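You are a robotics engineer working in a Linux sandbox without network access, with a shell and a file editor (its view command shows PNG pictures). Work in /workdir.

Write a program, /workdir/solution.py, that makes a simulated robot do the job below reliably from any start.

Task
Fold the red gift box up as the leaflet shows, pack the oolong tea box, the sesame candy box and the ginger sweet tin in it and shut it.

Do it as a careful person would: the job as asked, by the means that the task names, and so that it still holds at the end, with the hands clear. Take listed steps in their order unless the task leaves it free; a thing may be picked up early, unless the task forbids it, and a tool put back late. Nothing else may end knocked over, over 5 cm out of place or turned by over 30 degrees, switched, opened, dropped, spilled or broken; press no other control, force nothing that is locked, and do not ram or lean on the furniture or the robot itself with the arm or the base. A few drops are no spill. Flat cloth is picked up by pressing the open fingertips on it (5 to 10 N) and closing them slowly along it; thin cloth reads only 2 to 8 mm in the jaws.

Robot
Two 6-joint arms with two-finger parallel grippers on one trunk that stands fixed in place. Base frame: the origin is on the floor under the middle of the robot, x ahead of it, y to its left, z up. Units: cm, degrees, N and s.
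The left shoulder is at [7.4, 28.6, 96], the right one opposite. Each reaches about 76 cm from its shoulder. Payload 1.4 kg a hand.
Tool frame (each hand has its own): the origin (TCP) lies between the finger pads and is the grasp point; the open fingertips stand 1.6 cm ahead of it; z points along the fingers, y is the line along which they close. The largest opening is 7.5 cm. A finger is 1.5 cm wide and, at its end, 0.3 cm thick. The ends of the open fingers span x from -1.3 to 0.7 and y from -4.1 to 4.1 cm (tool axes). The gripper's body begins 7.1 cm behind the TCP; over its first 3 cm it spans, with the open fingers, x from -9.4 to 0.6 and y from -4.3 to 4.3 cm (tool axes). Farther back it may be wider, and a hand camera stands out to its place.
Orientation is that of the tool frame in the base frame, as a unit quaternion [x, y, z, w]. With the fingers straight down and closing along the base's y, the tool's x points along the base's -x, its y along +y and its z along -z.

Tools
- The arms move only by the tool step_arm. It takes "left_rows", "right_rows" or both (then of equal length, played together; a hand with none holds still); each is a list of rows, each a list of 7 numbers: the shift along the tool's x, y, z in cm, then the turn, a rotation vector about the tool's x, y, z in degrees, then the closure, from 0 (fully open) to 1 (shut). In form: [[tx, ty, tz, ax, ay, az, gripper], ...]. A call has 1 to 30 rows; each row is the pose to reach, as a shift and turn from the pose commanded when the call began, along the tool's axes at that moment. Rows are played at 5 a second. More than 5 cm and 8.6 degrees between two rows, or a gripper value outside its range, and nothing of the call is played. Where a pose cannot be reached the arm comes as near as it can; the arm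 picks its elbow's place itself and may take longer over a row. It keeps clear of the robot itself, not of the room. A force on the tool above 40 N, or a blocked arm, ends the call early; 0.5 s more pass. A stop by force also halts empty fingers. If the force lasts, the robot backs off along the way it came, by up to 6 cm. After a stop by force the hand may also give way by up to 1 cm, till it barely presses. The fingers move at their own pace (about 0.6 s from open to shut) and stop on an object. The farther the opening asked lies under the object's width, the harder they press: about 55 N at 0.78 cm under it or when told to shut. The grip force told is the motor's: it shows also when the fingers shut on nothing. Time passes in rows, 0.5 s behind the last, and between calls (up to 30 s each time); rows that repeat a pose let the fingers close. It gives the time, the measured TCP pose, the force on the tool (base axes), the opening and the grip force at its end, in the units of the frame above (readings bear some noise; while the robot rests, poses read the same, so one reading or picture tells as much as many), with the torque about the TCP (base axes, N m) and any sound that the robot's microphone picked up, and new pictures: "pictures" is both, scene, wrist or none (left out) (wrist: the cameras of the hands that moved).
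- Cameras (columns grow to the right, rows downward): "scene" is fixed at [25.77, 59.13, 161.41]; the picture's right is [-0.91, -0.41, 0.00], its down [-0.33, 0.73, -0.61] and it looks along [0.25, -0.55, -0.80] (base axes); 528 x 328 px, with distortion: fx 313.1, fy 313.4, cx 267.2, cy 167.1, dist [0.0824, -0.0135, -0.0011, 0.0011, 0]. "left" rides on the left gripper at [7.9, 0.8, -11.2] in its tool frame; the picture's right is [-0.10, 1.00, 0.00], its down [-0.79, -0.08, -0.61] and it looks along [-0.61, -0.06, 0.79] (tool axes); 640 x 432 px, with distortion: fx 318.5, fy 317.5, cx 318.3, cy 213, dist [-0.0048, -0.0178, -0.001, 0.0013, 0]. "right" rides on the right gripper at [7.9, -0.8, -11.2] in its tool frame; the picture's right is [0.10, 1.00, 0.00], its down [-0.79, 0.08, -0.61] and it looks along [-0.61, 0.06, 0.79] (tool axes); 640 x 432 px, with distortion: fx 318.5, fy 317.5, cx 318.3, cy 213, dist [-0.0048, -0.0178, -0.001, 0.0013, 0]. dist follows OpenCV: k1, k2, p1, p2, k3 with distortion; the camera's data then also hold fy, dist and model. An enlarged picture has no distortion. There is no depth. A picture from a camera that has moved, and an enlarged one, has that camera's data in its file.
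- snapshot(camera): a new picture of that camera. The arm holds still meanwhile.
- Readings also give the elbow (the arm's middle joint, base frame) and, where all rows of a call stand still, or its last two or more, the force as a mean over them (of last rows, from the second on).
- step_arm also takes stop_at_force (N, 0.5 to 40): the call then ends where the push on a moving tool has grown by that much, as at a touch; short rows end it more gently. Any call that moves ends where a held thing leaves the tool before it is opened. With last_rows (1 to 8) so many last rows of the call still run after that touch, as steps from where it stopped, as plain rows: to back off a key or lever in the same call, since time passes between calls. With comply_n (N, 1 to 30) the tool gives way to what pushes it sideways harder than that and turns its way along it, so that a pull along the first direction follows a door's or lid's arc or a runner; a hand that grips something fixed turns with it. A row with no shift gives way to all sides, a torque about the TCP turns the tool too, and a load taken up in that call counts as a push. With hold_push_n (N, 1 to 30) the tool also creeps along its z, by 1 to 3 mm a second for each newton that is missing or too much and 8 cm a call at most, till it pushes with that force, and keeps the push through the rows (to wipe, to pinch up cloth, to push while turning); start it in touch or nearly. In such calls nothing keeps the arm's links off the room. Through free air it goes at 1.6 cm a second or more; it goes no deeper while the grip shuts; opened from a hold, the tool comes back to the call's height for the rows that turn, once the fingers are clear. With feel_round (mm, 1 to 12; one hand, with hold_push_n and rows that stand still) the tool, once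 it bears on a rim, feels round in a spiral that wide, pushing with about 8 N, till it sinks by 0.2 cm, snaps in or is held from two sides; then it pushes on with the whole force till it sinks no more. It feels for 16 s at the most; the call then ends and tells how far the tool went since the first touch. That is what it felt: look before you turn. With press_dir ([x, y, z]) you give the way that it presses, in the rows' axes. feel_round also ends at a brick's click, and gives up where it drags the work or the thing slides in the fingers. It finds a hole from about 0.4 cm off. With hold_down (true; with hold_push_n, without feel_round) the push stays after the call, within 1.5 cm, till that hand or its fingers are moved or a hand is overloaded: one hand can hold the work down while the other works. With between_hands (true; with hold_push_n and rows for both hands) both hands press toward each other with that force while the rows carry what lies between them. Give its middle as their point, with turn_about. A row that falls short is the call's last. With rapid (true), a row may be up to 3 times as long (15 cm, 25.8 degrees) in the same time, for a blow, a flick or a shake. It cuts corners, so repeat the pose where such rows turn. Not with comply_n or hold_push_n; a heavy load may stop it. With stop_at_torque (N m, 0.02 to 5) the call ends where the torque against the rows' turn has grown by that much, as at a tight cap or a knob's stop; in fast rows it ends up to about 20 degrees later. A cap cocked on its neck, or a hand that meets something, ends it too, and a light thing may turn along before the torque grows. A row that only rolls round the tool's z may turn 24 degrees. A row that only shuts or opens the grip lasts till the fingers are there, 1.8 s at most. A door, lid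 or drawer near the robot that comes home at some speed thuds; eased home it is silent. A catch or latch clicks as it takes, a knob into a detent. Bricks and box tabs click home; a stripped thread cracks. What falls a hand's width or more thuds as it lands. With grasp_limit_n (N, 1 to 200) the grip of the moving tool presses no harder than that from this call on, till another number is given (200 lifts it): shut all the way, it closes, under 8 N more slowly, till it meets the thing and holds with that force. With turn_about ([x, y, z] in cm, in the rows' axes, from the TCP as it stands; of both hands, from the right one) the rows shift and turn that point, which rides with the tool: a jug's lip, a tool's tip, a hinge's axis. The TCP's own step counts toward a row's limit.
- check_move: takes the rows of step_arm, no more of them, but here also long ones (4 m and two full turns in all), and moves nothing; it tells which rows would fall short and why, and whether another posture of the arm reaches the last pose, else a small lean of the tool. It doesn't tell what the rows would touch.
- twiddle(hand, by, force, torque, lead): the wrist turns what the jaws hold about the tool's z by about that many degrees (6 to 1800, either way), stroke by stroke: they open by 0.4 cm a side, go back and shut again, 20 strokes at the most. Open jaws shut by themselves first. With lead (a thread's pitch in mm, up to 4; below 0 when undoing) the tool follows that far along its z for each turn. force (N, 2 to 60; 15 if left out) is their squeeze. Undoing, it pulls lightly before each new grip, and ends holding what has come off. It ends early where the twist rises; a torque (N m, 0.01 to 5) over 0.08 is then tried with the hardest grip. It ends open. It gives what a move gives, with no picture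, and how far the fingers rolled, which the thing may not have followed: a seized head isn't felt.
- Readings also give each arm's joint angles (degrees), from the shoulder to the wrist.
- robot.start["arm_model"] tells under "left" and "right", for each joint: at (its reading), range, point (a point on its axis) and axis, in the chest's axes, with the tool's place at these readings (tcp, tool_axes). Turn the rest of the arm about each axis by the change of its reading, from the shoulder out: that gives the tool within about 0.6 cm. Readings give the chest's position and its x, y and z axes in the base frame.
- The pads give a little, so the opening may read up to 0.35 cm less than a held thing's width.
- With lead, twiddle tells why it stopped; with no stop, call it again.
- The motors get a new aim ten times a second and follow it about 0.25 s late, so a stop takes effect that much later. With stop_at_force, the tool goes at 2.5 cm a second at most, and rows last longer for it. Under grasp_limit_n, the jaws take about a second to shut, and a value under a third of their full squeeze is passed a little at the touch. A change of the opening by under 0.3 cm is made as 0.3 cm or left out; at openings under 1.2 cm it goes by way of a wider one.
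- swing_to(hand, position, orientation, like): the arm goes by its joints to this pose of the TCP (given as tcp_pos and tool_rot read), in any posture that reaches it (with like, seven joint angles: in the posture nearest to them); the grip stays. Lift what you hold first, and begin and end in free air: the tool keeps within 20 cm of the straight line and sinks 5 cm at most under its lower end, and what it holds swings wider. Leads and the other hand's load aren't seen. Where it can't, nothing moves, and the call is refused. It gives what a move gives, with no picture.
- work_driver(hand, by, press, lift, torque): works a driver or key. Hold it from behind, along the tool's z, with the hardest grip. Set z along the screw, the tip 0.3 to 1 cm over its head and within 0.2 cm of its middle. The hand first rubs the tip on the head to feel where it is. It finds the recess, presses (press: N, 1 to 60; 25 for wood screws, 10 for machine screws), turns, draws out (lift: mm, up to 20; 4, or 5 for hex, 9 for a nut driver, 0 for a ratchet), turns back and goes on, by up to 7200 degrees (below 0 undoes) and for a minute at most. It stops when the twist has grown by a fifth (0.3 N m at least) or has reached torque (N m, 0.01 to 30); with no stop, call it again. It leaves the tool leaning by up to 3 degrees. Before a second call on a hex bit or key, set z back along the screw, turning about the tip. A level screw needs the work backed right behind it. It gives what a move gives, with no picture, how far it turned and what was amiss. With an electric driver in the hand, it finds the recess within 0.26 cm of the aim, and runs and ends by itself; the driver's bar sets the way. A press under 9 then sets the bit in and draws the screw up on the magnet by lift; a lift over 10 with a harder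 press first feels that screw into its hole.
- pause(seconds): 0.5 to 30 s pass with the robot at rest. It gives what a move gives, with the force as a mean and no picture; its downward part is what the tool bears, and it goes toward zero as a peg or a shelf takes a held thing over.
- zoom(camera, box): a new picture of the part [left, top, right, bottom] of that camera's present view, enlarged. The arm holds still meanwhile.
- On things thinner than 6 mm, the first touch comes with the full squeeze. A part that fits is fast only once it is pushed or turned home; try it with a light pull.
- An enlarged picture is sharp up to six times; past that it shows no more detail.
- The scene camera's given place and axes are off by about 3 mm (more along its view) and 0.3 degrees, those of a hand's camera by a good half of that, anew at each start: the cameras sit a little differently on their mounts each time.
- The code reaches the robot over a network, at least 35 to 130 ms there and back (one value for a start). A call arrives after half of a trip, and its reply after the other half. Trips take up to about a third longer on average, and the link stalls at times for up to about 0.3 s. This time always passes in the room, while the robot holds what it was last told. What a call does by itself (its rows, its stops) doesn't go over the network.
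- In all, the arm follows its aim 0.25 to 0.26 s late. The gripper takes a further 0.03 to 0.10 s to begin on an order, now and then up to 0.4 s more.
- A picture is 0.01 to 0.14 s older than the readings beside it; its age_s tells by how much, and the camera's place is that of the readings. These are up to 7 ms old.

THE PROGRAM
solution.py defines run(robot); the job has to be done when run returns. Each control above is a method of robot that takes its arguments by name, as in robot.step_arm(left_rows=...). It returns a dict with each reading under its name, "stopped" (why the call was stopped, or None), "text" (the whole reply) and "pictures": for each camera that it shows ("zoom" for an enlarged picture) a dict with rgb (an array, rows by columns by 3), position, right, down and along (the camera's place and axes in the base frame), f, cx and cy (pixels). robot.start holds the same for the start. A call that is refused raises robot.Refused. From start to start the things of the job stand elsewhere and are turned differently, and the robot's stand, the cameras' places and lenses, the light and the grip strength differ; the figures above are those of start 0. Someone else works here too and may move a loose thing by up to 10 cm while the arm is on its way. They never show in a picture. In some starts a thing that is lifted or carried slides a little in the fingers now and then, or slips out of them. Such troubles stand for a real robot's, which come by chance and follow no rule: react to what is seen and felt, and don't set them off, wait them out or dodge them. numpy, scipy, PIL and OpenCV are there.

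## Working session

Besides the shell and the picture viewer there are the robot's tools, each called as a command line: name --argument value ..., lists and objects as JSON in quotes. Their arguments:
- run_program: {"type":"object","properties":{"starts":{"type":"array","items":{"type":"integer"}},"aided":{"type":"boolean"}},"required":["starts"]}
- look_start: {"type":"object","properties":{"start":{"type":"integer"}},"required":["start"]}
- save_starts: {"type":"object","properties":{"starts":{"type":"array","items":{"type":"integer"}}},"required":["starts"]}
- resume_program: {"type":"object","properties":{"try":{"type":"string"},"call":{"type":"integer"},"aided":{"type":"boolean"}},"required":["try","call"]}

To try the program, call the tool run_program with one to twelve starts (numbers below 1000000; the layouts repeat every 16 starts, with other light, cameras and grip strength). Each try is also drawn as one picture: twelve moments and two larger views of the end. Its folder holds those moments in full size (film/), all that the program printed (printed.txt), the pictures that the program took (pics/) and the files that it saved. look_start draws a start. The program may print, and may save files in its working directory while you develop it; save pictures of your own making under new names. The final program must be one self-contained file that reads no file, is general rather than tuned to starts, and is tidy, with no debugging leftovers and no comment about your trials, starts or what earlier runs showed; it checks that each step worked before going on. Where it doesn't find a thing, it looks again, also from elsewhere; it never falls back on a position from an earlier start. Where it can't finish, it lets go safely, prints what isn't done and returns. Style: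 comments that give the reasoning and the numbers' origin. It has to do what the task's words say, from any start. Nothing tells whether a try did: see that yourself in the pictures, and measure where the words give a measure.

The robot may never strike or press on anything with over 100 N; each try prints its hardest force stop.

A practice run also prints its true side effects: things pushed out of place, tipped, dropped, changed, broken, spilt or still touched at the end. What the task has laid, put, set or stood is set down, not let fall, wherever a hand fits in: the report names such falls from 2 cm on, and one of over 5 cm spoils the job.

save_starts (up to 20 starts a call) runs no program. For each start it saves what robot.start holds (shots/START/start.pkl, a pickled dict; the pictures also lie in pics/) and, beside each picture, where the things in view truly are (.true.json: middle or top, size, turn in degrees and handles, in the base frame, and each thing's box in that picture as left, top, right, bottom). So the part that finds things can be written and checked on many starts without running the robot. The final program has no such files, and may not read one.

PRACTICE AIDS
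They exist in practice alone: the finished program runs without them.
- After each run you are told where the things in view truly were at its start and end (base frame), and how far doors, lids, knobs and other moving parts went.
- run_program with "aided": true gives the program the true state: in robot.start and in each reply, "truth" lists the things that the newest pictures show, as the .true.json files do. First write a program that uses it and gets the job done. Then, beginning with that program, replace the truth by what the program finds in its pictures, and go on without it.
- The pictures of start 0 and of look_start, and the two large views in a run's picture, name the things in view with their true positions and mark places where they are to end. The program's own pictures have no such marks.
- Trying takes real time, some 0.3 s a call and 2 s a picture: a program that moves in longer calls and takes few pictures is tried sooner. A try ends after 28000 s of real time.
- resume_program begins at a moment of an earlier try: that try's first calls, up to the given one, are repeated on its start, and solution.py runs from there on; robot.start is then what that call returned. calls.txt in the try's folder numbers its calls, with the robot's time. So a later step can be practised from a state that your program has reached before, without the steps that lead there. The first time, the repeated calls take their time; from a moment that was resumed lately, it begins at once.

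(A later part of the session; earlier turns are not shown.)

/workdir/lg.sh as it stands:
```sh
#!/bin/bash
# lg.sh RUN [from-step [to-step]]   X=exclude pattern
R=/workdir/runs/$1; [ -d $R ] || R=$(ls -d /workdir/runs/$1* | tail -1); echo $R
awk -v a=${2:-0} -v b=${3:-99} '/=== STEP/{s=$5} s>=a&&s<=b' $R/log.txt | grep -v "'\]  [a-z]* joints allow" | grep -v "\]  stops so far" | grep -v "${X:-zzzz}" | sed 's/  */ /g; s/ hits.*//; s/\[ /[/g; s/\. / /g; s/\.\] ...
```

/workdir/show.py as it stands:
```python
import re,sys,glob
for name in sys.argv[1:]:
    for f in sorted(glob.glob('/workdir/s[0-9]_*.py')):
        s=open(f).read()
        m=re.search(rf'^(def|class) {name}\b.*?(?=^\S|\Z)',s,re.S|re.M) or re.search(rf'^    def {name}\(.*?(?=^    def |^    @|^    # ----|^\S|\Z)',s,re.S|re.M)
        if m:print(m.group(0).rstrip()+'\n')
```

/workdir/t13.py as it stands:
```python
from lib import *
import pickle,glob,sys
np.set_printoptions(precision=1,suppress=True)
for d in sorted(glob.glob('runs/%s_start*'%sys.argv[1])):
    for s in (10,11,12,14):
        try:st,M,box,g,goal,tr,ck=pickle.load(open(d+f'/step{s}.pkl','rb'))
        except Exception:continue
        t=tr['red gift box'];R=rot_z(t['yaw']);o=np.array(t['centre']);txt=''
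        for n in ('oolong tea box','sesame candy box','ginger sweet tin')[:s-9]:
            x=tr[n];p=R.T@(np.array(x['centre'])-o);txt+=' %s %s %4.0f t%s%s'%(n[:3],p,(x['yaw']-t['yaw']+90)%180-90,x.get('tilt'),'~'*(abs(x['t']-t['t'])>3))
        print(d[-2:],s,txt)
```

```bash
cd /workdir && ls runs/095_start157/ runs/095_start157/film; cat runs/095_start157/calls.txt | sed -n 925,940p | cut -c1-200; cat pic.py | head -30
```

```text
runs/095_start157/:
calls.txt
film
film.png
log.txt
pics
printed.txt
rec.pkl
solution.py
step0.pkl
step1.pkl
step10.pkl
step11.pkl
step12.pkl
step13.pkl
step14.pkl
step15.pkl
step2.pkl
step3.pkl
step4.pkl
step5.pkl
step6.pkl
step7.pkl
step8.pkl
step9.pkl

runs/095_start157/film:
00_0s.png
01_76s.png
02_202s.png
03_543s.png
04_632s.png
05_791s.png
06_1032s.png
07_1105s.png
08_1204s.png
09_1351s.png
10_1463s.png
11_1548s.png
925 1386.2 s step_arm
926 1391.7 s step_arm
927 1391.8 s zoom
928 1391.8 s snapshot
929 1392.9 s step_arm
930 1394.1 s step_arm
931 1395.1 s step_arm
932 1396.7 s step_arm
933 1400.0 s step_arm
934 1401.1 s step_arm
935 1401.2 s zoom
936 1401.3 s snapshot
937 1402.7 s step_arm
938 1403.7 s step_arm
939 1404.7 s step_arm
940 1405.7 s step_arm
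"""pic.py RUN cols width t0:t1[:cam] ... | n numbers: pictures of the records with those call numbers"""
import sys,pickle,glob,os,numpy as np,cv2
def run_dir(r):return sorted(glob.glob(f'/workdir/runs/{r}*'))[-1] if not os.path.isdir(f'/workdir/runs/{r}') else f'/workdir/runs/{r}'
def records(r):
    d=run_dir(r);f=open(d+'/rec.pkl','rb');R=[]
    while f.peek(1):R.append(pickle.load(f))
    if not os.path.exists(d+'/hash.pkl'):pickle.dump({int(cv2.imread(p).sum(dtype=np.int64)):p for p in glob.glob(d+'/pics/*.png')},open(d+'/hash.pkl','wb'))
    H=pickle.load(open(d+'/hash.pkl','rb'))
    for x in R:
        x['run']=os.path.basename(d)
        for v in x['views']:v['file']=H.get(v['hash'])
    return R
def mosaic(ims,cols,w):
    h=int(w*.66);W=np.zeros((h*((len(ims)+cols-1)//cols),w*cols,3),np.uint8)
    for i,(t,im) in enumerate(ims):
        k=min(w/im.shape[1],h/im.shape[0]);im=cv2.resize(im,None,fx=k,fy=k,interpolation=cv2.INTER_AREA if k<1 else cv2.INTER_CUBIC)[:h,:w].copy();cv2.putText(im,t,(3,13),0,.45,(255,255,0),1)
        W[h*(i//cols):h*(i//cols)+im.shape[0],w*(i%cols):w*(i%cols)+im.shape[1]]=im
    cv2.imwrite('/workdir/v.png',W)
if __name__=='__main__':
    ims=[]
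    for a in sys.argv[3:]:
        if not a[0].isdigit() or '_' in a:R=records(a);continue
        n,_,k=a.partition('.');x=min(R,key=lambda x:abs(x['n']-int(n)))
        ims+=[(f"{x['run'][4:]} {x['n']}",cv2.imread(v['file'])) for i,v in enumerate(x['views']) if k=='' or i==int(k)]
    mosaic(ims,int(sys.argv[1]),int(sys.argv[2]))
```

```bash
cd /workdir && python3 pic.py 2 640 095_start157 928 936 095_start156 964 && for s in 129 131 132 135 136 137 138 139 140; do echo "== $s"; N=400 W=150 X="zzzz" ./lg.sh 091_start$s 15 16 | grep -E "open_lid|!" | grep -vE "open_lid:23.. l tip|learn" | head -12; done
```

```text
== 129
1046  place open_lid:2305 [41 11 -92]
== 131
850  place open_lid:2305 [41 11 -92]
863  see open_lid:2306 [41.8 10.6 -92.1] err [0.4 -0.1 -0.2] lid=20(21) tuckflap=69(68)
878  see open_lid:2313 [41.8 10.5 -92 ] err [0.4 -0.1 -0 ] lid=-15(-12) tuckflap=55(54)
930  place open_lid:2305 [41 11 -92]
== 132
1016  place open_lid:2305 [41 11 -92]
1048  see open_lid:2306 [42.8 12.4 -91.3] err [-0.2 0.1 0 ] lid=34(36) tuckflap=70(105) Rwalltop=90(81) Rinner=90(98)
1063  see open_lid:2313 [42.8 12.4 -91.7] err [-0.1 0.1 0.6] lid=33(36) tuckflap=11(105) Rwalltop=90(81) Rinner=90(98)
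1073  ! __init__:1357 ['l'] left hand out of reach, approached as far as the arm can: row 7 (row 7: the arm would meet the robot's body; short by 1.2 
1122  place open_lid:2305 [41 11 -92]
1176  ! __init__:1357 ['r'] right hand out of reach, approached as far as the arm can: row 4 (row 4: the arm would meet the other arm; short by 0.4 cm
1179  ! __init__:1357 ['r'] right hand out of reach, approached as far as the arm can: row 26 (row 26: the arm would meet the other arm; short by 1.6 
1182  ! __init__:1359 ['r'] right hand out of reach, approached as far as the arm can: row 1 (row 1: the arm would meet the other arm; short by 1.5 cm
1183  ! __init__:1359 ['r'] right hand out of reach, approached as far as the arm can: row 1 (row 1: the arm would meet the other arm; short by 2.9 cm
1184  ! __init__:1359 ['r'] right hand out of reach, approached as far as the arm can: row 1 (row 1: the arm would meet the other arm; short by 4.4 cm
1185  ! __init__:1359 ['r'] right hand out of reach, approached as far as the arm can: row 1 (row 1: the arm would meet the other arm; short by 2.9 cm
1186  ! __init__:1359 ['r'] right hand out of reach, approached as far as the arm can: row 1 (row 1: the arm would meet the other arm; short by 3.5 cm
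== 135
1065  place open_lid:2305 [41 11 -92]
1082  ! __init__:1359 ['r'] right hand out of reach, approached as far as the arm can: row 3 (row 3: the arm would meet the other arm; short by 0.7 cm
1083  ! __init__:1359 ['r'] right hand out of reach, approached as far as the arm can: row 1 (row 1: the arm would meet the other arm; short by 1.6 cm
1084  ! __init__:1359 ['r'] right hand out of reach, approached as far as the arm can: row 1 (row 1: the arm would meet the other arm; short by 2.6 cm
1085  ! __init__:1359 ['r'] right hand out of reach, approached as far as the arm can: row 1 (row 1: the arm would meet the other arm; short by 3.0 cm
1086  ! __init__:1360 ['r'] right hand out of reach, approached as far as the arm can: row 1 (row 1: the arm would meet the other arm; short by 1.5 cm
1087  ! __init__:1360 ['r'] right hand out of reach, approached as far as the arm can: row 1 (row 1: the arm would meet the other arm; short by 3.0 cm
1088  ! __init__:1360 ['r'] right hand out of reach, approached as far as the arm can: row 1 (row 1: the arm would meet the other arm; short by 3.0 cm
1089  ! release:1411 ['r'] right hand out of reach, approached as far as the arm can: row 1 (row 1: the arm would meet the other arm; short by 0.9 cm 
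1090  ! release:1411 ['r'] right hand out of reach, approached as far as the arm can: row 1 (row 1: the arm would meet the other arm; short by 1.8 cm 
1091  ! release:1411 ['r'] right hand out of reach, approached as far as the arm can: row 1 (row 1: the arm would meet the other arm; short by 2.7 cm 
1092  ! release:1411 ['r'] right hand out of reach, approached as far as the arm can: row 1 (row 1: the arm would meet the other arm; short by 3.6 cm 
== 136
887  place open_lid:2305 [41 11 -92]
903  ! __init__:1359 ['r'] right hand out of reach, approached as far as the arm can: row 5 (row 5: the arm would meet the other arm; short by 1.5 cm 
904  ! __init__:1359 ['r'] right hand out of reach, approached as far as the arm can: row 1 (row 1: the arm would meet the other arm; short by 2.8 cm 
905  ! __init__:1360 ['r'] right hand out of reach, approached as far as the arm can: row 1 (row 1: the arm would meet the other arm; short by 2.9 cm 
906  ! __init__:1360 ['r'] right hand out of reach, approached as far as the arm can: row 1 (row 1: the arm would meet the other arm; short by 2.9 cm 
907  ! release:1411 ['r'] right hand out of reach, approached as far as the arm can: row 1 (row 1: the arm would meet the other arm; short by 1.0 cm a
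908  ! release:1411 ['r'] right hand out of reach, approached as far as the arm can: row 1 (row 1: the arm would meet the other arm; short by 1.8 cm a
909  ! release:1411 ['r'] right hand out of reach, approached as far as the arm can: row 1 (row 1: the arm would meet the other arm; short by 2.8 cm a
910  ! release:1411 ['r'] right hand out of reach, approached as far as the arm can: row 1 (row 1: the arm would meet the other arm; short by 3.6 cm a
911  ! release:1411 ['r'] right hand out of reach, approached as far as the arm can: row 1 (row 1: the arm would meet the other arm; short by 4.5 cm a
912  ! release:1411 ['r'] right hand out of reach, approached as far as the arm can: row 1 (row 1: the arm would meet the other arm; short by 2.8 cm a
913  ! release:1411 ['r'] right hand out of reach, approached as far as the arm can: row 1 (row 1: the arm would meet the other arm; short by 3.2 cm a
== 137
908  ! close_lid:2263 ['l'] stopped in row 2 (left hand): the held thing left the tool; the commanded pose is now the measured one stopped in row 2 (l
917  place open_lid:2305 [41 11 -92]
== 138
938  place open_lid:2305 [41 11 -92]
951  see open_lid:2306 [42.3 11.6 -93.1] err [-0.1 -0.1 -0.3] lid=22(23) tuckflap=67(66) Lwalltop=89(84)
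966  see open_lid:2313 [42.3 11.6 -92.7] err [0 -0.1 0.1] lid=-13(-11) tuckflap=54(53)
== 139
995  place open_lid:2305 [41 11 -92]
1007  see open_lid:2306 [41.7 11.9 -90.6] err [0 -0.2 0.5] lid=18(20) tuckflap=90(90) Lwalltop=89(84)
1012  see open_lid:2306 [41.8 11.9 -90.6] err [0.1 -0.2 0.5] lid=18(20) tuckflap=91(90) Lwalltop=89(84)
1028  see open_lid:2313 [41.7 11.9 -90.8] err [0 -0.1 0.3] lid=-9(-6) tuckflap=55(53) Lwalltop=89(84)
1068  ! close_lid:2263 ['l'] stopped in row 1 (left hand): the held thing left the tool; the commanded pose is now the measured one stopped in row 1 (
1077  ! close_lid:2268 ['l'] stopped in row 1 (left hand): the held thing left the tool; the commanded pose is now the measured one stopped in row 1 (
== 140
933  place open_lid:2305 [41 11 -92]
963  see open_lid:2306 [41.7 10.7 -92.1] err [0.1 -0 -0.1] lid=20(22) tuckflap=67(67)
978  see open_lid:2313 [41.6 10.8 -92.4] err [0.1 0 -0.5] lid=-13(-11) tuckflap=56(55) Linner=90(94)
```

View /workdir/v.png

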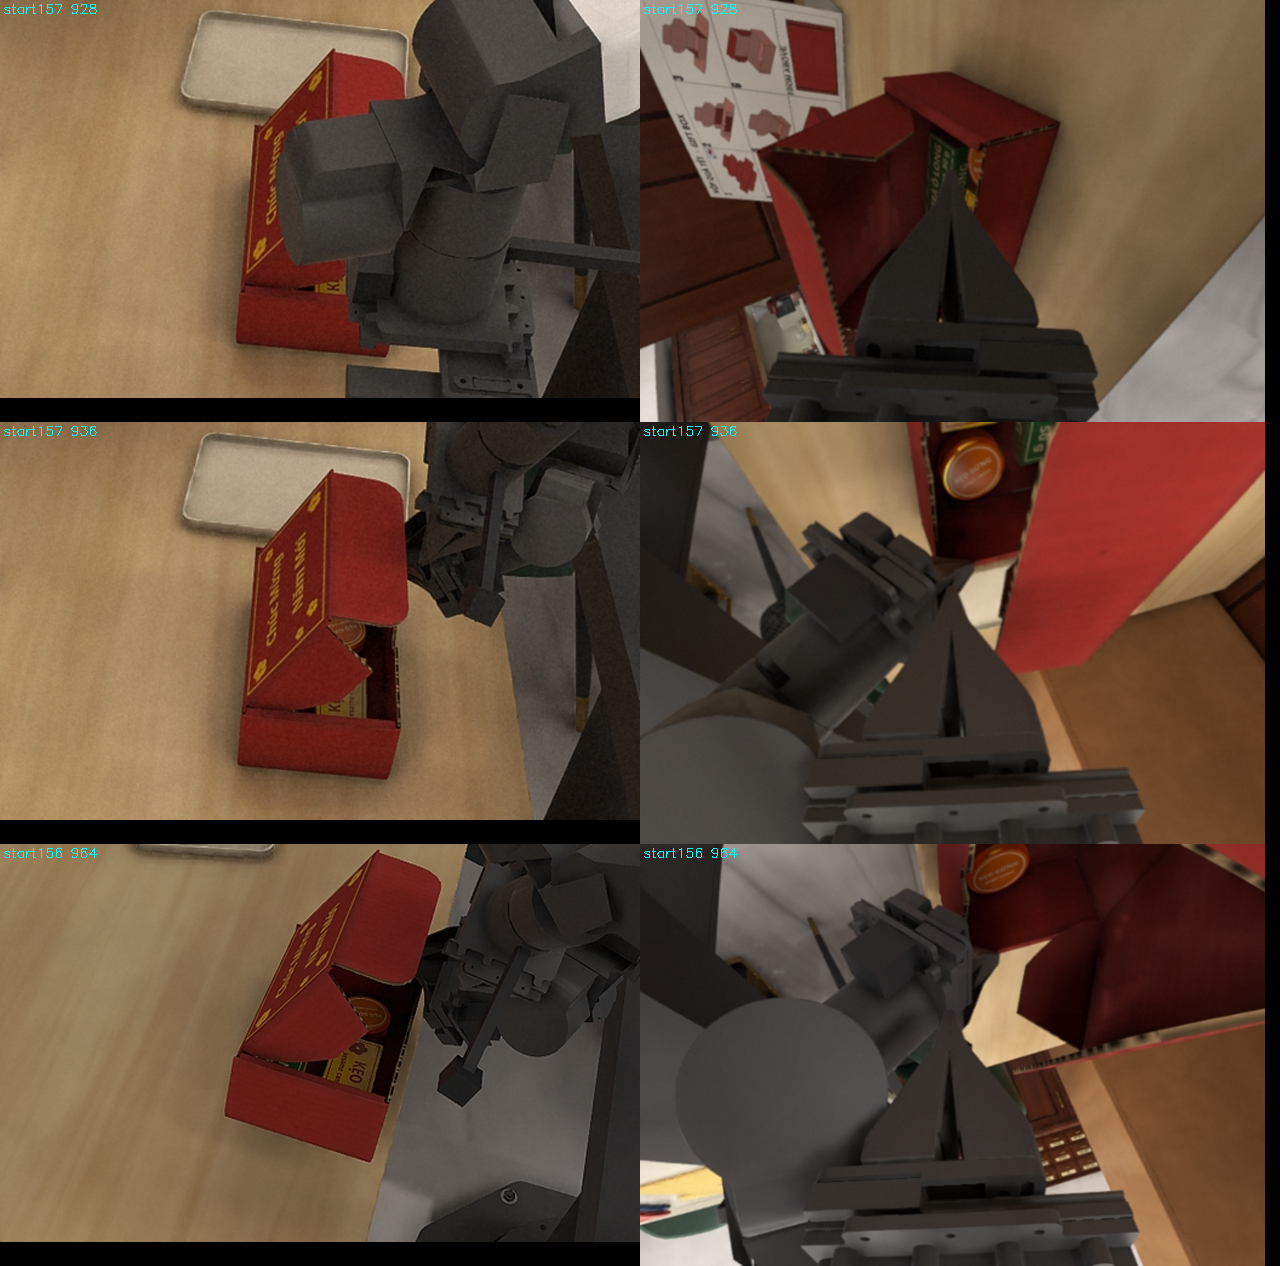

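```bash
cd /workdir && ls runs | grep -E "^09[2-4]" | tr '\n' ' '; for d in runs/092* runs/093*; do if [ -f $d/log.txt ]; then grep -c "over_front\|open_lid" $d/log.txt | sed "s|^|$d |"; fi; done; for f in t33.py t34.py t35.py; do echo "--- $f"; head -40 $f; done
```

```text
092_start134 093_start134 094_start141 094_start142 094_start143 094_start144 094_start145 094_start146 094_start147 094_start148 094_start149 094_start150 094_start151 094_start152 --- t33.py
from t30 import *
import t14
from pic import mosaic
o=Off('094_start146');ims=[]
d=sorted(glob.glob('runs/091_start*'))[0]
b=t14.load(d,15);arm=b.arm['right']
box=made((41,11,-95),lid=57,tuck_flap=114)
for z,h,g in((982,983,{'lid':(57,6),'tuck flap':(114,10)}),(982,983,{'lid':(57,10),'tuck flap':(114,10)}),(1011,1012,{'lid':(88,30),'tuck flap':(90,20)}),(1017,1018,{'lid':(45,10),'tuck flap':(55,10)}),(1041,1042,{'lid':(45,10),'tuck flap':(55,10)})):
  for it in range(2):
    box.angles.update({k:v[0] for k,v in g.items()});vs=[o.view(z),o.view(h,(1,1,-1,1.5,2.5,-2.3) if 'left' in o.fs[h] else (0,)*6,(.5,1.5) if 'left' in o.fs[h] else (1,4))]
    follow(box,vs,{k:v[1] for k,v in g.items()},2.)
    print(z,box.place,box.angles['lid'],box.angles['tuck flap'],[v.hits for v in vs],vs[1].error,vs[1].picture['position'],vs[1].picture['along'])
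  ims+=[('',draw(box,v)) for v in vs]
mosaic(ims,4,480)
for place in (box.place,(39,11,-92),(41,11,-92),(43,11,-92)):
  b.box.place=vec(*place)
  for g in (over_front(b,2,5),over_front(b,1.5),over_front(b)):
    q,miss=arm.solve(g.p,g.R);print(place,'cam',g.p+g.R@vec(7.9,-.8,-11.2),'q',q,'miss %.1f slack %.1f trunk %.1f'%(miss,arm.slack(q),trunk_gap(arm.spheres(q,1))))
--- t34.py
from t14 import *
d=sorted(glob.glob('runs/091_start*'))[0]
b=load(d,15);arm=b.arm['right']
res=[]
for heading in (75,90,105,120):
 for tilt in (35,45,54):
  for side in (-60,-30,0,30):
    R=aimed(heading,tilt,heading+side);row=[];cg=9
    for x in (34,36,38,40,44):
        b.box.place=vec(x,11,-92);g=b.at((10.2,-4.8,7.6),R,1,vec(0,0,-.6))
        q,miss=arm.solve(g.p,g.R);S=arm.spheres(q,1);row+=[min(trunk_gap(S),arm.slack(q)/5-2*miss)]
    for lid,tuck in((10,60),(35,60),(35,75),(58,25),(50,50)):
        b.box.angles.update({'lid':lid,'tuck flap':tuck});fr=b.box.frames()
        P=np.vstack([RIM[n]@fr[n][0][:,:2].T+fr[n][1] for n in('lid','tuck flap','right lid wing')])
        P=np.vstack([P+(np.roll(P,1,0)-P)*t*(np.linalg.norm(np.roll(P,1,0)-P,axis=1)<14)[:,None] for t in np.linspace(0,1,12)])
        cg=min(cg,(np.linalg.norm(S[:,None,:3]-P,axis=2)-S[:,3:]).min())
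    print(heading,tilt,side,np.array(row),'card %.1f'%cg,'low %.1f'%(S[:,2]-S[:,3]).min(),q)
--- t35.py
from t14 import *
for d in sorted(glob.glob('runs/091_start*')):
  try:b=load(d,15)
  except Exception:continue
  keys = [astride(b, b.angle('back wall', 'lid'), b.angle('tuck flap'), back=4), astride(b, 100, 115), astride(b, 159, 115), Grip.pose(b.box, 'left', True)]
  p=b.best_place((40, 11, -91), [('left', goal) for goal in keys]);b.box.place=p
  g=astride(b, b.angle('back wall', 'lid'), b.angle('tuck flap'), back=3);q=b.arm['left'].solve(*b.aim('left',g))[0]
  out=[]
  for g in (on_corner(b,1,6),on_corner(b)):
    q2,m=b.arm['right'].solve(g.p,g.R);S=b.arm['right'].spheres(q2,1);out+=[trunk_gap(S),tray_gap(b.tray,S),m]
  for a in((125,63),(90,58),(38,53)):
    g=before_tuck(b,*a);q3,m=b.arm['left'].solve(g.p,g.R);out+=[b.arm['left'].slack(q3),m]
  print(d[-3:],b.edge,p,q,np.array(out))
```

```bash
cd /workdir && N=400 W=170 X="zzzz" ./lg.sh 095_start155 9 12 | grep -v learn | head -150
```

```text
/workdir/runs/095_start155
694  === STEP 9 pack oolong tea box real 2208
697  go find_item:2558 r tip [35.9 18.1 24.3] goal [36.8 18 24.3] F [-3.2 3.3 1.4] w 7.51 g 0
700  go pick:2579 r tip [25.5 43.4 8.5] goal [25.7 43.9 9.3] F [1.8 -4.6 0.9] w 6.62 g 0
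701  item shift:2574 oolong True [63.8 -29.2 74.5 86 ] moved [-0.2 -0.2 0.1 -4 ] ([63.7, -29.4, 75.5], 87.0, 0)
702  go pick:2585 r tip [23.7 41.8 3.2] goal [23.7 42 4.2] F [-2.7 4.9 -0.3] w 6.62 g 0
703  item shift:2574 oolong True [63.8 -28.9 74.6 86.8] moved [-0 0.2 0.1 0.8] ([63.7, -29.4, 75.5], 87.0, 0)
704  go pick:2593 r tip [23.5 41.8 3.5] goal [23.3 41.7 3.9] F [2.4 -3.2 -0.4] w 6.62 g 0
705  go pick:2593 r tip [22.1 41.6 3.2] goal [22.4 41.3 2.1] F [-1.3 3.2 0.4] w 6.62 g 0
706  go pick:2593 r tip [22.3 41.2 1.3] goal [22.4 41.3 1.1] F [0.2 0.7 3 ] w 6.62 g 0
707  go pick:2595 r tip [22.3 41.3 1.2] goal [22.4 41.3 1.1] F [-1.2 0.8 1.5] w 4.81 g 11
708  go pick:2604 r tip [24.5 41.9 4.6] goal [24.4 42.3 6.1] F [-3.4 6.2 -1.6] w 4.81 g 10
710  go set_down:2622 r tip [-0.9 -0.9 11.1] goal [-1 -0.5 11.8] F [8.3 -1.2 -1.8] w 4.81 g 10
712  see set_down:2622 [40.7 12 -121.7] err [0.1 -0.1 -0.1] Lwalltop=90(81) Linner=90(98)
713  item set_down:2626 oolong True [40.3 13.1 84.3 -121.7] moved [0.1 -0.1 -0.3 0 ] ([40.2, 12.7, 85.4], 59.0, 12)
714  go set_down:2635 r tip [-1.2 0.3 7.6] goal [-1.2 0.6 7.6] F [7.8 -1.1 -1.6] w 4.81 g 10
715  go set_down:2635 r tip [-1.3 2 5.2] goal [-1.2 1.9 5.1] F [2.9 -0.5 0.5] w 4.81 g 10
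716  go set_down:2635 r tip [-1.3 3 3.8] goal [-1.2 3.1 3.9] F [-2.1 1.3 -0.3] w 4.81 g 10
717  go set_down:2635 r tip [-1.2 3.1 1.7] goal [-1.2 3.1 1.7] F [-1.1 -0.8 0 ] w 4.81 g 10
718  go let_item_go:2613 r tip [-1.2 3 1.7] goal [-1.3 3.1 1.7] F [-0.2 0.1 -0.4] w 4.81 g 10
719  go let_item_go:2613 r tip [-1.2 3.1 1.7] goal [-1.3 3.1 1.7] F [0.6 -0.1 -0.6] w 4.81 g 11
720  go let_item_go:2615 r tip [-1.4 3.1 1.8] goal [-1.3 3.1 1.7] F [2.2 -0.3 -0.2] w 5.70 g 0
721  go let_item_go:2616 r tip [-1.4 -0.5 11.2] goal [-1.3 -0.8 11.6] F [-0.8 1.3 -0.3] w 5.70 g 0
722  go look_in:2649 r tip [2.2 -0.8 12 ] goal [2.6 -0.6 12.7] F [-6.6 1.1 0.2] w 7.51 g 0
724  see look_in:2649 [40.8 11.9 -121.4] err [-0 -0.1 -0.9] Lwalltop=90(81) Linner=90(98)
726  item lies_in_box:2665 oolong True [42.7 8.4 74.3 -126.1] moved [-1.1 -2.9 0 -4.7] ([43.9, 10.5, 75.4], 60.0, 0)
726  === STEP 10 pack sesame candy box real 2269
729  go find_item:2558 r tip [35.9 17.6 24.2] goal [36.8 17.6 24.3] F [-1.9 1.6 1.3] w 7.51 g 0
732  go pick:2579 r tip [29.4 35.1 8.6] goal [29.5 35.7 9.1] F [0.9 -3.8 -0.6] w 6.59 g 0
733  item shift:2574 sesame True [56 -31.1 74.3 90.2] moved [0 -3.1 -0.1 6.2] ([56.1, -29.0, 75.3], 87.0, 0)
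735  go pick:2579 r tip [25.6 33.4 8 ] goal [25.9 33.2 9 ] F [2.8 -1.8 -0.7] w 6.59 g 0
736  item shift:2574 sesame True [56.3 -28.6 74.1 87.2] moved [0.3 2.5 -0.3 -3 ] ([56.1, -29.0, 75.3], 87.0, 0)
737  go pick:2585 r tip [25.5 33.9 3.6] goal [25.6 34 3.8] F [1.6 -2.3 0.6] w 6.59 g 0
738  item shift:2574 sesame True [56.2 -28.5 74.4 87.2] moved [-0.1 0.1 0.3 0 ] ([56.1, -29.0, 75.3], 87.0, 0)
739  go pick:2593 r tip [25.6 33.9 3.6] goal [25.8 33.9 3.8] F [0.3 -1.2 0.1] w 6.59 g 0
740  go pick:2593 r tip [26.4 34.4 2.2] goal [26.7 34.4 2 ] F [0.6 0.7 0.9] w 6.59 g 0
741  go pick:2593 r tip [26.6 34.4 1.1] goal [26.7 34.4 1 ] F [-0.5 -0.5 2.1] w 6.59 g 0
742  go pick:2595 r tip [26.7 34.4 0.9] goal [26.7 34.4 1 ] F [1.1 -1 0.6] w 4.51 g 8
743  go pick:2604 r tip [25.2 33 4.7] goal [24.7 33.3 6 ] F [0.8 0.2 -2 ] w 4.51 g 7
745  go set_down:2622 r tip [-3 -0.8 11.1] goal [-3.3 -0.6 11.9] F [5.3 -1 -2.6] w 4.51 g 7
747  see set_down:2622 [40.8 11.9 -121.4] err [-0 -0.1 -0.9] Lwalltop=90(81) Linner=90(98)
748  item set_down:2626 sesame True [41.4 15.1 84.6 -117.8] moved [-0.1 0.2 0 3.6] ([41.8, 14.4, 85.5], -122.0, 13)
749  go set_down:2635 r tip [-1.1 -0.7 6.6] goal [-1.3 -0.5 7.4] F [-2.9 -0.4 -1.4] w 4.51 g 6
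750  go set_down:2635 r tip [-1.4 -1.3 5.2] goal [-1.3 -1.4 4.9] F [8.7 -1.8 0.2] w 4.51 g 7
751  go set_down:2635 r tip [-1.2 -2.3 3.8] goal [-1.3 -2.3 3.6] F [0.5 1.1 -0.3] w 4.51 g 7
752  go set_down:2635 r tip [-1.4 -2.3 1.7] goal [-1.3 -2.3 1.4] F [0.4 -0.3 0.3] w 4.51 g 6
753  go let_item_go:2613 r tip [-3.3 -2.3 1.6] goal [-3.4 -2.3 1.4] F [8.5 -2.9 1.2] w 4.51 g 6
754  go let_item_go:2613 r tip [-3.4 -2.3 1.6] goal [-3.4 -2.3 1.4] F [-3.3 1.4 -1 ] w 4.51 g 6
755  go let_item_go:2615 r tip [-3.8 -2.3 1.6] goal [-3.4 -2.3 1.4] F [-2 0.1 0.4] w 5.51 g 0
756  go let_item_go:2616 r tip [-3.5 -0.5 10.8] goal [-3.4 -0.8 11.4] F [5.4 -0.7 -0.4] w 5.51 g 0
757  go look_in:2649 r tip [2.1 -0.9 11.9] goal [2.7 -0.7 12.7] F [-6.2 0.1 0.1] w 7.51 g 0
759  see look_in:2649 [41.3 12 -122.1] err [0.1 -0.1 -0.5] tuckflap=58(53) Lwalltop=89(81) Linner=90(98)
761  item lies_in_box:2665 sesame True [40.6 15.7 74.3 -121.4] moved [-0.6 -0.1 0 0.7] ([40.6, 15.3, 75.2], -122.0, 0)
761  === STEP 11 pack ginger sweet tin real 2341
764  go find_item:2558 r tip [36 17.7 24.3] goal [36.9 17.6 24.2] F [-1 0.8 0.1] w 7.51 g 0
767  go pick:2579 r tip [29.7 24 8.8] goal [30.6 23.8 8.9] F [0 -0.4 1.1] w 6.59 g 0
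768  item shift:2574 ginger True [48.7 -28 74.3 0 ] moved [-0.3 -0 -0.1 0 ] ([48.4, -28.6, 75.3], 87.0, 0)
769  go pick:2585 r tip [30 26.2 3.7] goal [30 26.4 4 ] F [1 -2.5 0.8] w 6.59 g 0
770  item shift:2574 ginger True [48.7 -28.3 74.4 0 ] moved [-0 -0.3 0.1 0 ] ([48.4, -28.6, 75.3], 87.0, 0)
771  go pick:2593 r tip [30.1 26.7 3.5] goal [30.2 26.8 3.7] F [1.2 -1.6 1.1] w 6.59 g 0
772  go pick:2593 r tip [30.3 27.7 1.8] goal [30.2 27.8 1.9] F [0.4 -1.5 0.3] w 6.59 g 0
773  go pick:2593 r tip [30.1 27.8 0.9] goal [30.2 27.8 0.9] F [-0 -0.7 0.4] w 6.59 g 0
774  go pick:2595 r tip [30.1 27.9 0.9] goal [30.2 27.8 0.9] F [-2.3 1.9 1.3] w 4.88 g 11
775  go pick:2604 r tip [30.4 25.7 5.4] goal [30.3 25.5 5.9] F [-0.7 1.5 -0.5] w 4.88 g 11
776  go set_down:2622 r tip [5.5 -0.9 11.1] goal [5.8 -0.5 11.5] F [3.1 -0.3 -0.9] w 4.88 g 11
778  see set_down:2622 [41.3 12 -122 ] err [0.1 -0.1 -0.5] tuckflap=58(53) Lwalltop=89(81)
779  item set_down:2626 ginger True [36.7 6.9 85 -122 ] moved [-0.8 -0.9 0.6 0 ] ([37.2, 6.6, 85.5], 175.0, 4)
780  go set_down:2635 r tip [5.2 -0.5 7.4] goal [5.2 -0.4 7.3] F [2.3 -1.2 -0.6] w 4.88 g 11
781  go set_down:2635 r tip [5 -1.2 4.9] goal [5.2 -1.1 4.8] F [-4.1 0.5 -0.3] w 4.88 g 10
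782  go set_down:2635 r tip [5.5 -1.8 3.3] goal [5.2 -1.9 3.5] F [3 -0.8 -0.8] w 4.88 g 11
783  go set_down:2635 r tip [4.9 -1.8 1.7] goal [5.2 -1.9 1.4] F [0.3 -1 0.1] w 4.88 g 11
784  go let_item_go:2613 r tip [5 -1.9 1.4] goal [5.2 -1.9 1.4] F [4.1 -1 0.4] w 4.88 g 11
785  go let_item_go:2613 r tip [5.1 -2 1.4] goal [5.2 -1.9 1.4] F [0.7 -0.3 0.6] w 4.88 g 11
786  go let_item_go:2615 r tip [5.1 -2 1.4] goal [5.2 -1.9 1.4] F [1.1 -0.3 0.1] w 5.99 g 0
787  go let_item_go:2616 r tip [5.6 -0.4 10.5] goal [5.2 -0.8 11.3] F [-0.5 0.3 -0.9] w 5.99 g 0
788  go look_in:2649 r tip [4.9 -0.8 12.3] goal [5.2 -0.7 12.7] F [8.8 -0.9 -1.4] w 7.47 g 0
790  see look_in:2649 [41.6 11.8 -121.3] err [0 -0.1 -0.7] tuckflap=58(53) Lwalltop=89(81)
792  item lies_in_box:2665 ginger True [36.9 8.5 74.3 -121.3] moved [-0.5 0.4 0 0 ] ([36.7, 7.5, 75.2], 176.0, 0)
792  === STEP 12 check_packing [<<run_path>.Item object at 0x7f0748519d30>, <<run_path>.Item object at 0x7f074851ee90>, <<run_path>.Item object at 0x7f074851efd0>] real 2
793  go look_in:2649 r tip [2.5 -0.7 12.4] goal [2.8 -0.7 13 ] F [7.4 -1.1 -1.6] w 7.47 g 0
795  see look_in:2649 [41.6 11.8 -121.4] err [0.1 -0.1 -0.8] tuckflap=58(53) Lwalltop=89(81)
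797  item lies_in_box:2665 oolong True [43 7.2 74.3 -130.7] moved [-1.6 -3.9 0 -9.3] ([45.2, 10.3, 75.4], 61.0, 0)
798  go slide_item:2702 r tip [0.6 -1 11 ] goal [1.2 -0.5 11.8] F [-3.2 -0.2 0.6] w 6.18 g 0
799  go slide_item:2703 r tip [0.5 0.5 7.7] goal [0.8 0.7 7.3] F [4.5 -1.2 0.1] w 6.18 g 0
800  go slide_item:2703 r tip [0.8 2.1 5 ] goal [0.8 2 4.9] F [-0.8 -0.2 0.6] w 6.18 g 0
801  go slide_item:2703 r tip [0.6 3 3.8] goal [0.8 3.3 3.6] F [0.6 -0.7 1.7] w 6.18 g 0
802  go slide_item:2703 r tip [0.3 3.3 2.7] goal [0.8 3.3 1.4] F [0.9 0.3 1.8] w 6.18 g 0
803  go slide_item:2704 r tip [0.4 3.6 2 ] goal [0.8 3.3 1.4] F [-0.3 -3.7 10.3] w 3.37 g 8
804  go let_item_go:2613 r tip [-3.2 3.8 2.1] goal [-3.4 3.1 1.4] F [7.2 -0.5 5.7] w 1.00 g 3
805  go let_item_go:2613 r tip [-3.1 2.9 0.3] goal [-3.4 3.1 1.4] F [-4.5 0.7 2.3] w 0.00 g 33
806  ! let_item_go:2615 ['r'] heard: crack, crack
806  go let_item_go:2615 r tip [-4.2 3.3 2.1] goal [-3.4 3.1 1.4] F [1.7 0.5 3.3] w 5.66 g 0
807  go let_item_go:2616 r tip [-2 -0.9 9.3] goal [-3.4 -0.8 11.3] F [-1.6 -0.3 -0.9] w 5.70 g 0
808  go look_in:2649 r tip [2.2 -1.1 12 ] goal [2.7 -0.6 13 ] F [-3.7 0.5 -0.1] w 7.47 g 0
810  see look_in:2649 [45.6 13.9 -118 ] err [0.1 -0.2 -0.5] lid=-24(-20) tuckflap=58(53) Lwalltop=89(81) Linner=90(98)
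812  see look_in:2649 [45.5 13.9 -118.2] err [0.1 -0.1 -0.6] lid=-24(-20) tuckflap=57(53) Lwalltop=89(81) Linner=90(98)
813  go look_in:2649 r tip [4.7 -1.7 11.5] goal [5 -1.2 12.2] F [4.8 -0.4 -1.3] w 7.47 g 0
815  see look_in:2649 [45.5 13.9 -118.2] err [0.1 -0.1 -0.6] lid=-24(-20) tuckflap=57(53) Lwalltop=89(81)
817  item lies_in_box:2665 oolong True [49.7 14.1 74.3 -127.4] moved [1.1 0.7 0 -9.2] ([48.3, 13.6, 75.4], 66.0, 0)
818  go look_in:2649 r tip [4.6 -1.6 11.5] goal [5.1 -1.2 12.2] F [2.7 -0.7 -1 ] w 7.47 g 0
820  see look_in:2649 [45.5 13.9 -118.1] err [0.1 -0.2 -0.6] lid=-24(-20) Lwalltop=88(81)
822  item lies_in_box:2665 sesame True [42.9 19.1 74.3 -114.3] moved [-2.3 1.4 0 3.8] ([43.4, 18.5, 75.2], -121.0, 0)
```

```bash
cd /workdir && cat s6_pack.py | sed -n '/^def set_down/,$p'; python3 pic.py 3 640 095_start155 726 797 817; python3 t13.py 095 | head -60
```

```text
def set_down(b, item):
    """Carry the item into the box, allowing for any slip in the fingers, and let it go."""
    b.approach('right', lambda: into_box(b, item, item.tilt, item.spot, 0)[0])
    p, R = b.pose('right')
    unslipped = vec(*p + R @ PADS - (0, 0, HOLD), b.box.place[2])
    item.place, item.level = unslipped.copy(), unslipped[2]
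    fit_item(item, b.view('right'))
    if b.width('right') < 1:
        raise Dropped
    tipped = abs(item.place[3] - unslipped[3]) > 8      # the fit takes it for level, and so turns it
    along, _, up = np.clip((item.place - unslipped)[:3] @ b.box.R, (-2, 0, -.8), (2, 0, 0)) * (not tipped)
    spot = item.spot[0] - along * (not item.round), item.spot[1]    # the fingers hide too much of the tin
    # A long box goes down midway between the side walls, where it has room to come level if it has
    # tipped in the fingers. The hand then has to give way as the box pivots on its lower end.
    way = into_box(b, item, item.tilt, spot if item.round else (-1, spot[1]), 0)
    b.track('right', *[goal.shifted((0, 0, -up)) for goal in way[1:]], speed=1.5)
    bottom = way[-1].shifted((0, 0, -up))
    for _ in range(5):
        lag = (b.pose('right')[0] - bottom.p) @ b.box.R
        if lag[2] < .9:
            break
        b.relax('right')
        bottom = bottom.shifted(np.clip(lag[0], -.7, .7) * b.box.R[:, 0])
        b.move('right', Goal(bottom.p, bottom.R, force=vec(0, 0, -5)), speed=1)
    let_item_go(b, item, spot, -up)


def look_in(b, item=None):
    """Look down into the box, which also sets the arm's offsets right for working in it."""
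    b.approach('right', lambda: over_box(b, item))
    b.look('right')


def over_box(b, item=None):
    """The camera looks ahead of the fingers, so for the box's right end it has to stand further back."""
    x, tilt = (5, 9) if item and item.spot[0] > 0 else (2.5, 14)
    return b.at((x, -1, 13), rot_x(4) @ aimed(180, tilt, 0), 0, PADS)


def lies_in_box(b, item, nowhere_else=False):
    """Whether the item is seen in the box. A sighting on top of its double only counts when it
    has been looked for everywhere else."""
    look_in(b, item)
    item.place = vec(*b.box.origin + b.box.R @ (*item.spot, 2 * HALF_CARD), b.box.place[2])
    item.level = item.place[2]
    if fit_item(item, b.view('right'), play=0):
        inside = (np.abs((item.place[:3] - b.box.origin) @ b.box.R)[:2] < (9, 6)).all()
        if inside and (nowhere_else or not (item.double and item.double.covers(item.place))):
            return True
    item.place = None
    return False


def bring_in(b, item):
    """An item that slips out on the way is found and picked up again."""
    for _ in range(10):
        try:
            if not b.load['right']:
                if item.place is None and not find_item(b, item):
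                    if item.tilt and lies_in_box(b, item, nowhere_else=True):
                        return
                    raise Stuck(f'the {item.name} is nowhere to be seen')
                pick(b, item)
            if b.load['right']:
                set_down(b, item)
                if lies_in_box(b, item):
                    return
        except (Dropped, Bumped):
            if abs(b.width('right') - item.size[1]) > .7 or not b.load['right']:
                b.load['right'], item.place = [], None
            near_box = np.linalg.norm(b.tip('right')[:2]) < 18
            b.back_off('right')
            if near_box and item.tilt and not b.load['right'] and lies_in_box(b, item):
                return
    raise Stuck(f'the {item.name} cannot be brought into the box')


def slide_item(b, item):
    """Take the item again where it lies in the box, and slide it to its spot."""
    x, y, _ = (item.place[:3] - b.box.origin) @ b.box.R
    at = x if item.round else np.clip(x, -3, 1)
    way = into_box(b, item, item.tilt, (at, y - ramp(item.lean, (-17, -.4), (17, .4))), item.size[1] + 1.6)
    b.travel('right', way[0])
    b.track('right', *way[1:], speed=1.5)
    b.move('right', *[Goal(way[-1].p, way[-1].R, 1)] * 8, grasp_limit_n=9)
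    let_item_go(b, item, (at + item.spot[0] - x, item.spot[1]))


def pack(b, item):
    """See that the item lies in the box, and within its part of the floor."""
    for _ in range(3):
        if not (item.tilt and lies_in_box(b, item)):
            bring_in(b, item)
        x = (item.corners(item.place) - b.box.origin) @ b.box.R[:, 0]
        if -WINGS < x.min() and x.max() < item.limit:
            return
        attempt(b, 'right', slide_item, item)


def check_packing(b, things):
    """One thing may have pushed another aside."""
    for item in things[:-1]:
        item.limit = WINGS
        pack(b, item)


def make_ready(b):
    """Turn the box so that the right arm reaches into it along its length."""
    keys = [('right', into_box(b, item, 25, item.spot, 0)[i]) for item in items() for i in (0, -1)]
    keys += [('right', over_box(b)), ('right', Grip.pose(b.box, 'right', True))]
    hold(b, 'right', b.best_place(PACK_PLACE, keys), wide=True)
    let_go(b)
    look_in(b)
46 10  ool [-0.7  3.5  1.3]    1 t0
46 11  ool [-0.8  3.9  1.3]    0 t0 ses [-2.4 -2.4  1.1]   -1 t0
46 12  ool [-0.9  3.9  1.3]    0 t0 ses [-2.4 -2.4  1.1]    0 t0 gin [ 5.4 -2.   1.1]   76 t0
46 14  ool [-0.8  3.9  1.3]    0 t0 ses [-2.4 -2.4  1.1]    0 t0 gin [ 5.4 -2.1  1.1]   75 t0~
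53 10  ool [-0.7  3.3  1.3]    1 t0
53 11  ool [-0.9  3.7  1.3]    1 t0 ses [-2.7 -2.4  1.1]    1 t0
53 12  ool [-1.   3.7  1.3]    2 t0 ses [-2.7 -2.5  1.1]    0 t0 gin [ 5.8 -2.1  1.1]  -77 t0
53 14  ool [-0.8  3.8  1.3]    2 t0 ses [-2.6 -2.5  1.1]    1 t0 gin [ 5.9 -2.1  1.1]  -76 t0
54 10  ool [-1.2  3.2  1.3]    0 t0
54 11  ool [-1.4  3.7  1.3]   -1 t0 ses [-3.  -2.5  1.1]   -1 t0
54 12  ool [-1.4  4.   1.3]    0 t0 ses [-3.  -2.6  1.1]    0 t0 gin [ 5.6 -2.2  1.1]  -82 t0
54 14  ool [-1.4  3.9  1.2]    0 t0 ses [-3.  -2.5  1. ]    0 t0 gin [ 5.6 -2.2  1. ]  -82 t0
55 10  ool [-1.   3.2  1.3]    1 t0
55 11  ool [-1.3  3.7  1.3]    1 t0 ses [-3.1 -2.4  1.1]    0 t0
55 12  ool [-1.2  3.8  1.3]    2 t0 ses [-3.1 -2.4  1.1]    0 t0 gin [ 5.5 -2.   1.1]  -63 t0
55 14  ool [-1.7  2.6  1.3]    5 t0 ses [-3.6 -4.1  1.1]   -2 t0 gin [ 5.8 -3.6  1.1]  -63 t0
56 10  ool [-1.1  3.2  1.3]    1 t0
56 11  ool [-1.1  3.5  1.3]    0 t0 ses [-2.7 -2.5  1.1]    1 t0
56 12  ool [-1.3  3.8  1.3]    2 t0 ses [-2.6 -2.6  1.1]    1 t0 gin [ 5.4 -2.1  1.1]  -74 t0
56 14  ool [-1.3  3.8  1.2]    2 t0 ses [-2.7 -2.6  1. ]    1 t0 gin [ 5.3 -2.   1. ]  -74 t0
57 10  ool [-0.5  3.4  1.3]   -1 t0
57 11  ool [-0.6  3.7  1.3]   -2 t0 ses [-3.4 -2.3  1.1]    0 t0
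57 12  ool [-0.6  3.9  1.3]    1 t0 ses [-3.3 -2.2  1.1]    0 t0 gin [ 5.1 -2.1  1.1]  -65 t0
57 14  ool [-0.5  3.9  1.3]    0 t0 ses [-3.3 -2.3  1.1]    0 t0 gin [ 5.1 -2.   1.1]  -65 t0
58 10  ool [-0.7  3.2  1.3]   -1 t0
58 11  ool [-0.9  3.7  1.3]   -3 t0 ses [-3.3 -2.5  1.1]    0 t0
58 12  ool [-0.7  3.8  1.3]    1 t0 ses [-3.2 -2.6  1.1]    0 t0 gin [ 5.1 -2.4  1.1]  -78 t0
58 14  ool [-0.7  3.8  1.3]    1 t0 ses [-3.3 -2.7  1.1]    0 t0 gin [ 5.1 -2.4  1.1]  -78 t0
59 10  ool [-0.7  3.2  1.3]    0 t0
59 11  ool [-0.8  3.6  1.3]   -1 t0 ses [-2.8 -2.5  1.1]    0 t0
59 12  ool [-0.9  3.8  1.3]    1 t0 ses [-2.8 -2.5  1.1]    0 t0 gin [ 5.3 -2.3  1.1]  -90 t0
59 14  ool [-0.8  3.8  1.3]    1 t0 ses [-2.9 -2.6  1.1]    0 t0 gin [ 5.3 -2.3  1.1]  -90 t0
60 10  ool [-1.3  3.4  1.3]   -1 t0
60 11  ool [-1.4  3.6  1.3]    0 t0 ses [-3.1 -2.5  1.1]   -1 t0
60 12  ool [-1.3  3.8  1.3]    2 t0 ses [-3.  -2.4  1.1]   -1 t0 gin [ 5.5 -2.1  1.1]  -84 t0
60 14  ool [-1.3  3.8  1.3]    1 t0 ses [-3.1 -2.4  1.1]   -2 t0 gin [ 5.4 -2.2  1.1]  -84 t0
61 10  ool [-1.3  3.6  1.3]    0 t0
61 11  ool [-1.4  3.9  1.3]    0 t0 ses [-3.4 -2.1  1.1]   -1 t0
61 12  ool [-1.4  4.   1.3]    0 t0 ses [-3.5 -2.2  1.1]   -1 t0 gin [ 4.9 -1.9  1.1]   78 t0
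61 14  ool [-1.4  3.9  1.3]    0 t0 ses [-3.6 -2.2  1.1]   -1 t0 gin [ 4.7 -1.9  1.1]   78 t0
63 10  ool [-0.8  3.5  1.3]    1 t0
63 11  ool [-1.   3.7  1.3]    0 t0 ses [-2.8 -2.4  1.1]    2 t0
63 12  ool [-0.8  3.7  1.3]    2 t0 ses [-2.9 -2.5  1.1]    1 t0 gin [ 5.5 -2.3  1.1]  -79 t0
63 14  ool [-0.9  3.7  1.2]    3 t0 ses [-2.9 -2.5  1. ]    2 t0 gin [ 5.5 -2.2  1. ]  -79 t0
68 10  ool [-0.7  3.2  1.3]   -1 t0
68 11  ool [-0.8  3.4  1.3]   -1 t0 ses [-3.  -2.5  1.1]    0 t0
68 12  ool [-1.   3.8  1.3]    2 t0 ses [-2.9 -2.5  1.1]    0 t0 gin [ 5.5 -2.4  1.1]  -22 t0
68 14  ool [-0.9  3.8  1.2]    1 t0 ses [-3.1 -2.5  1. ]   -1 t0 gin [ 5.4 -2.5  1. ]  -23 t0
```

View /workdir/v.png

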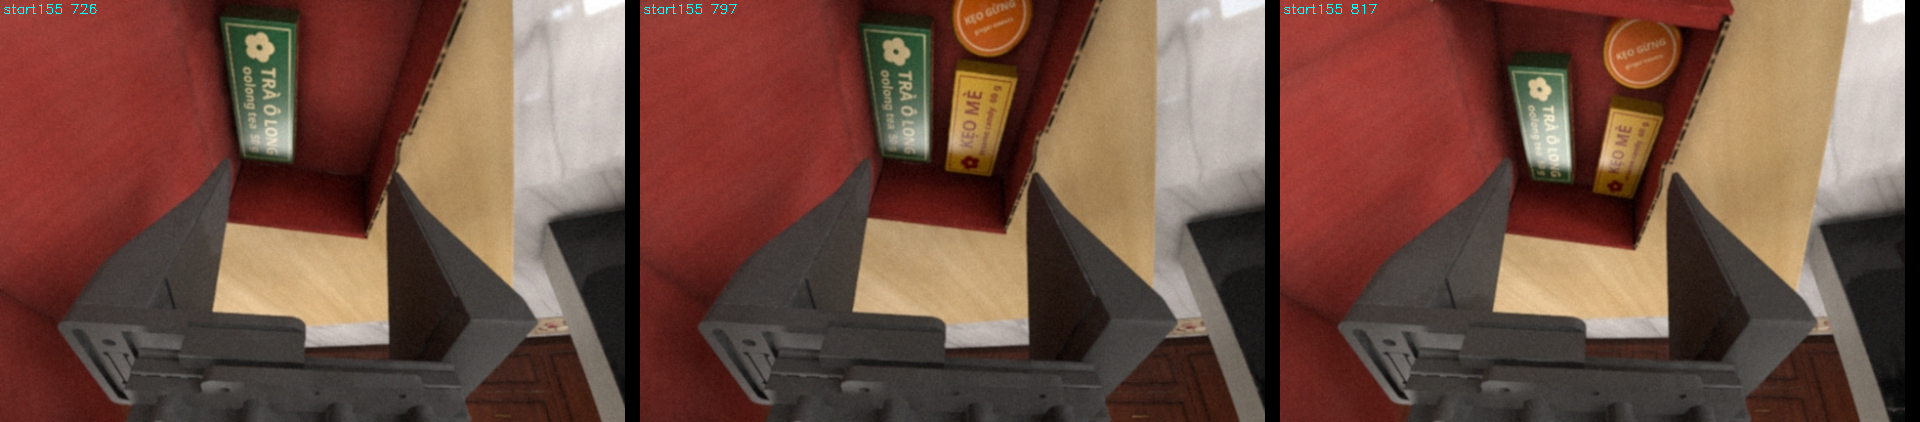

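```bash
cd /workdir && python3 show.py fit_item let_item_go into_box items; sed -n '/^class Item/,/^def /p' s3_see.py s6_pack.py; grep -n "WINGS" s*.py | head -3
```

```text
def fit_item(item, view, play=.9):
    """Fit the item's outline to its silhouette; tells whether the two agree. Its size in the picture
    gives its height too, within `play` cm of the expected, which makes up for the arm's own error."""
    camera = view.camera()

    def covered(points):
        hull = cv2.convexHull(np.int32(16 * project(camera, points).clip(-999, 1999)))
        return cv2.fillConvexPoly(np.zeros(view.red.shape, np.uint8), hull, 1, shift=4)

    def cost(place):
        """One less the overlap of the two, over their union. Glare may hide the top's colour."""
        corners = item.corners(place)
        outline, top = covered(corners), covered(corners[len(corners) // 2:])
        both, glare = cv2.countNonZero(outline & mask), cv2.countNonZero(top & ~mask)
        union = cv2.countNonZero(outline) + cv2.countNonZero(mask) - both - .8 * glare
        off = abs(place[2] - item.level)
        return 1 - both / max(union, 1) + .01 * off ** 2 + max(off - play, 0)

    place, ray = item.place.copy(), item.place[:3] - camera['position']
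    flat = [(1, 0, 0, 0), (0, 1, 0, 0)] + [(0, 0, 0, 10)] * (not item.round)
    for axes, sizes in ((flat, (3, 1.5, .7, .3)), (flat + [(*ray / np.linalg.norm(ray), 0)], (.6, .3, .15, .07))):
        mask = patch(view, item, covered(item.corners(place)))
        place = descend(cost, place, axes, sizes)
    if cost(place) > (.4 if play else .55) or mask.sum() < 300:
        return False
    item.place = place
    return True

def let_item_go(b, item, spot, rise=0):
    """Slide the item along the floor till the hand is over the spot, open, and leave the box."""
    held, opened = ([goal.shifted((0, 0, rise)) for goal in into_box(b, item, item.tilt, spot, width)]
                    for width in (0, item.size[1] + 1.1))
    b.track('right', held[-1], held[-1], speed=1)
    b.load['right'] = []
    b.move('right', *[opened[-1]] * 4)
    b.move('right', *opened[-2::-1], speed=1.5)
    b.relax('right')

def into_box(b, item, tilt, spot, width):
    """The way down into the box: through its middle, then aside and leaning, until the item's
    lower edge touches the floor. Tilted, the hand's broad back clears the left wall."""
    low = 2 * HALF_CARD + HOLD * cos(item.lean) + item.size[1] / 2 * abs(sin(item.lean))
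    return [b.at((spot[0], y, z), rot_x(lean) @ aimed(180, tilt, 0), closure_for(width), PADS)
            for y, z, lean in ((-.8, 12, 4), (.2 * spot[1], 8, .2 * item.lean), (.6 * spot[1], 5.5, .6 * item.lean),
                               (spot[1], 4.2, item.lean), (spot[1], low, item.lean))]

def items():
    tea = Item('oolong tea box', 'green', (11.5, 4.6, 2.2), (-1, 2.9), WINGS, 17)
    candy = Item('sesame candy box', 'yellow', (10, 4.4, 1.8), (-3.2, -2.1), 2.9, -17)
    tin = Item('ginger sweet tin', 'orange', (4.9, 4.9, 1.8), (5.4, -1.7), WINGS, -14)
    tin.double = candy      # in the red box's shade, yellow turns orange
    return [tea, candy, tin]

class Item:
    """A thing to pack: its size, and the spot in the box over which the hand lets it go.

    The three lie side by side, clear of where the wings and the tuck flap will come down; none may
    reach further to the right than its `limit`. The fingers thicken upward, so near a wall the
    hand has to lean away from it by `lean`.
    """

    def __init__(self, name, colour, size, spot, limit, lean):
        self.name, self.colour, self.size = name, colour, size
        self.spot, self.limit, self.lean = spot, limit, lean
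        self.round = size[0] == size[1]
        self.place = None       # x, y, z of the middle of its bottom, and its heading
        self.level = None       # the height of what it lies on
        self.tilt = None        # of the hand that brings it into the box
        self.plans = []         # heading, tilt and lean of the grasps that have come to nothing
        self.missed = []        # places at which the hand's camera has not found it
        self.double = None      # an item that can be mistaken for this one

    def outline(self):
        if self.round:
            return self.size[0] / 2 * np.c_[cos(np.arange(0, 360, 15)), sin(np.arange(0, 360, 15))]
        return rectangle(*self.size[:2])

    def corners(self, place):
        flat = self.outline() @ rot_z(place[3])[:2, :2].T
        return np.vstack([np.c_[flat, np.full(len(flat), z)] for z in (0, self.size[2])]) + place[:3]

    def covers(self, point):
        if self.place is None:
            return False
        return (np.abs((point[:3] - self.place[:3]) @ rot_z(self.place[3]))[:2] * 2 < self.size[:2]).all()


def items():
s6_pack.py:6:WINGS = 8.7             # the lid's wings come down just beyond this X, at either end
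s6_pack.py:45:    tea = Item('oolong tea box', 'green', (11.5, 4.6, 2.2), (-1, 2.9), WINGS, 17)
s6_pack.py:47:    tin = Item('ginger sweet tin', 'orange', (4.9, 4.9, 1.8), (5.4, -1.7), WINGS, -14)
```

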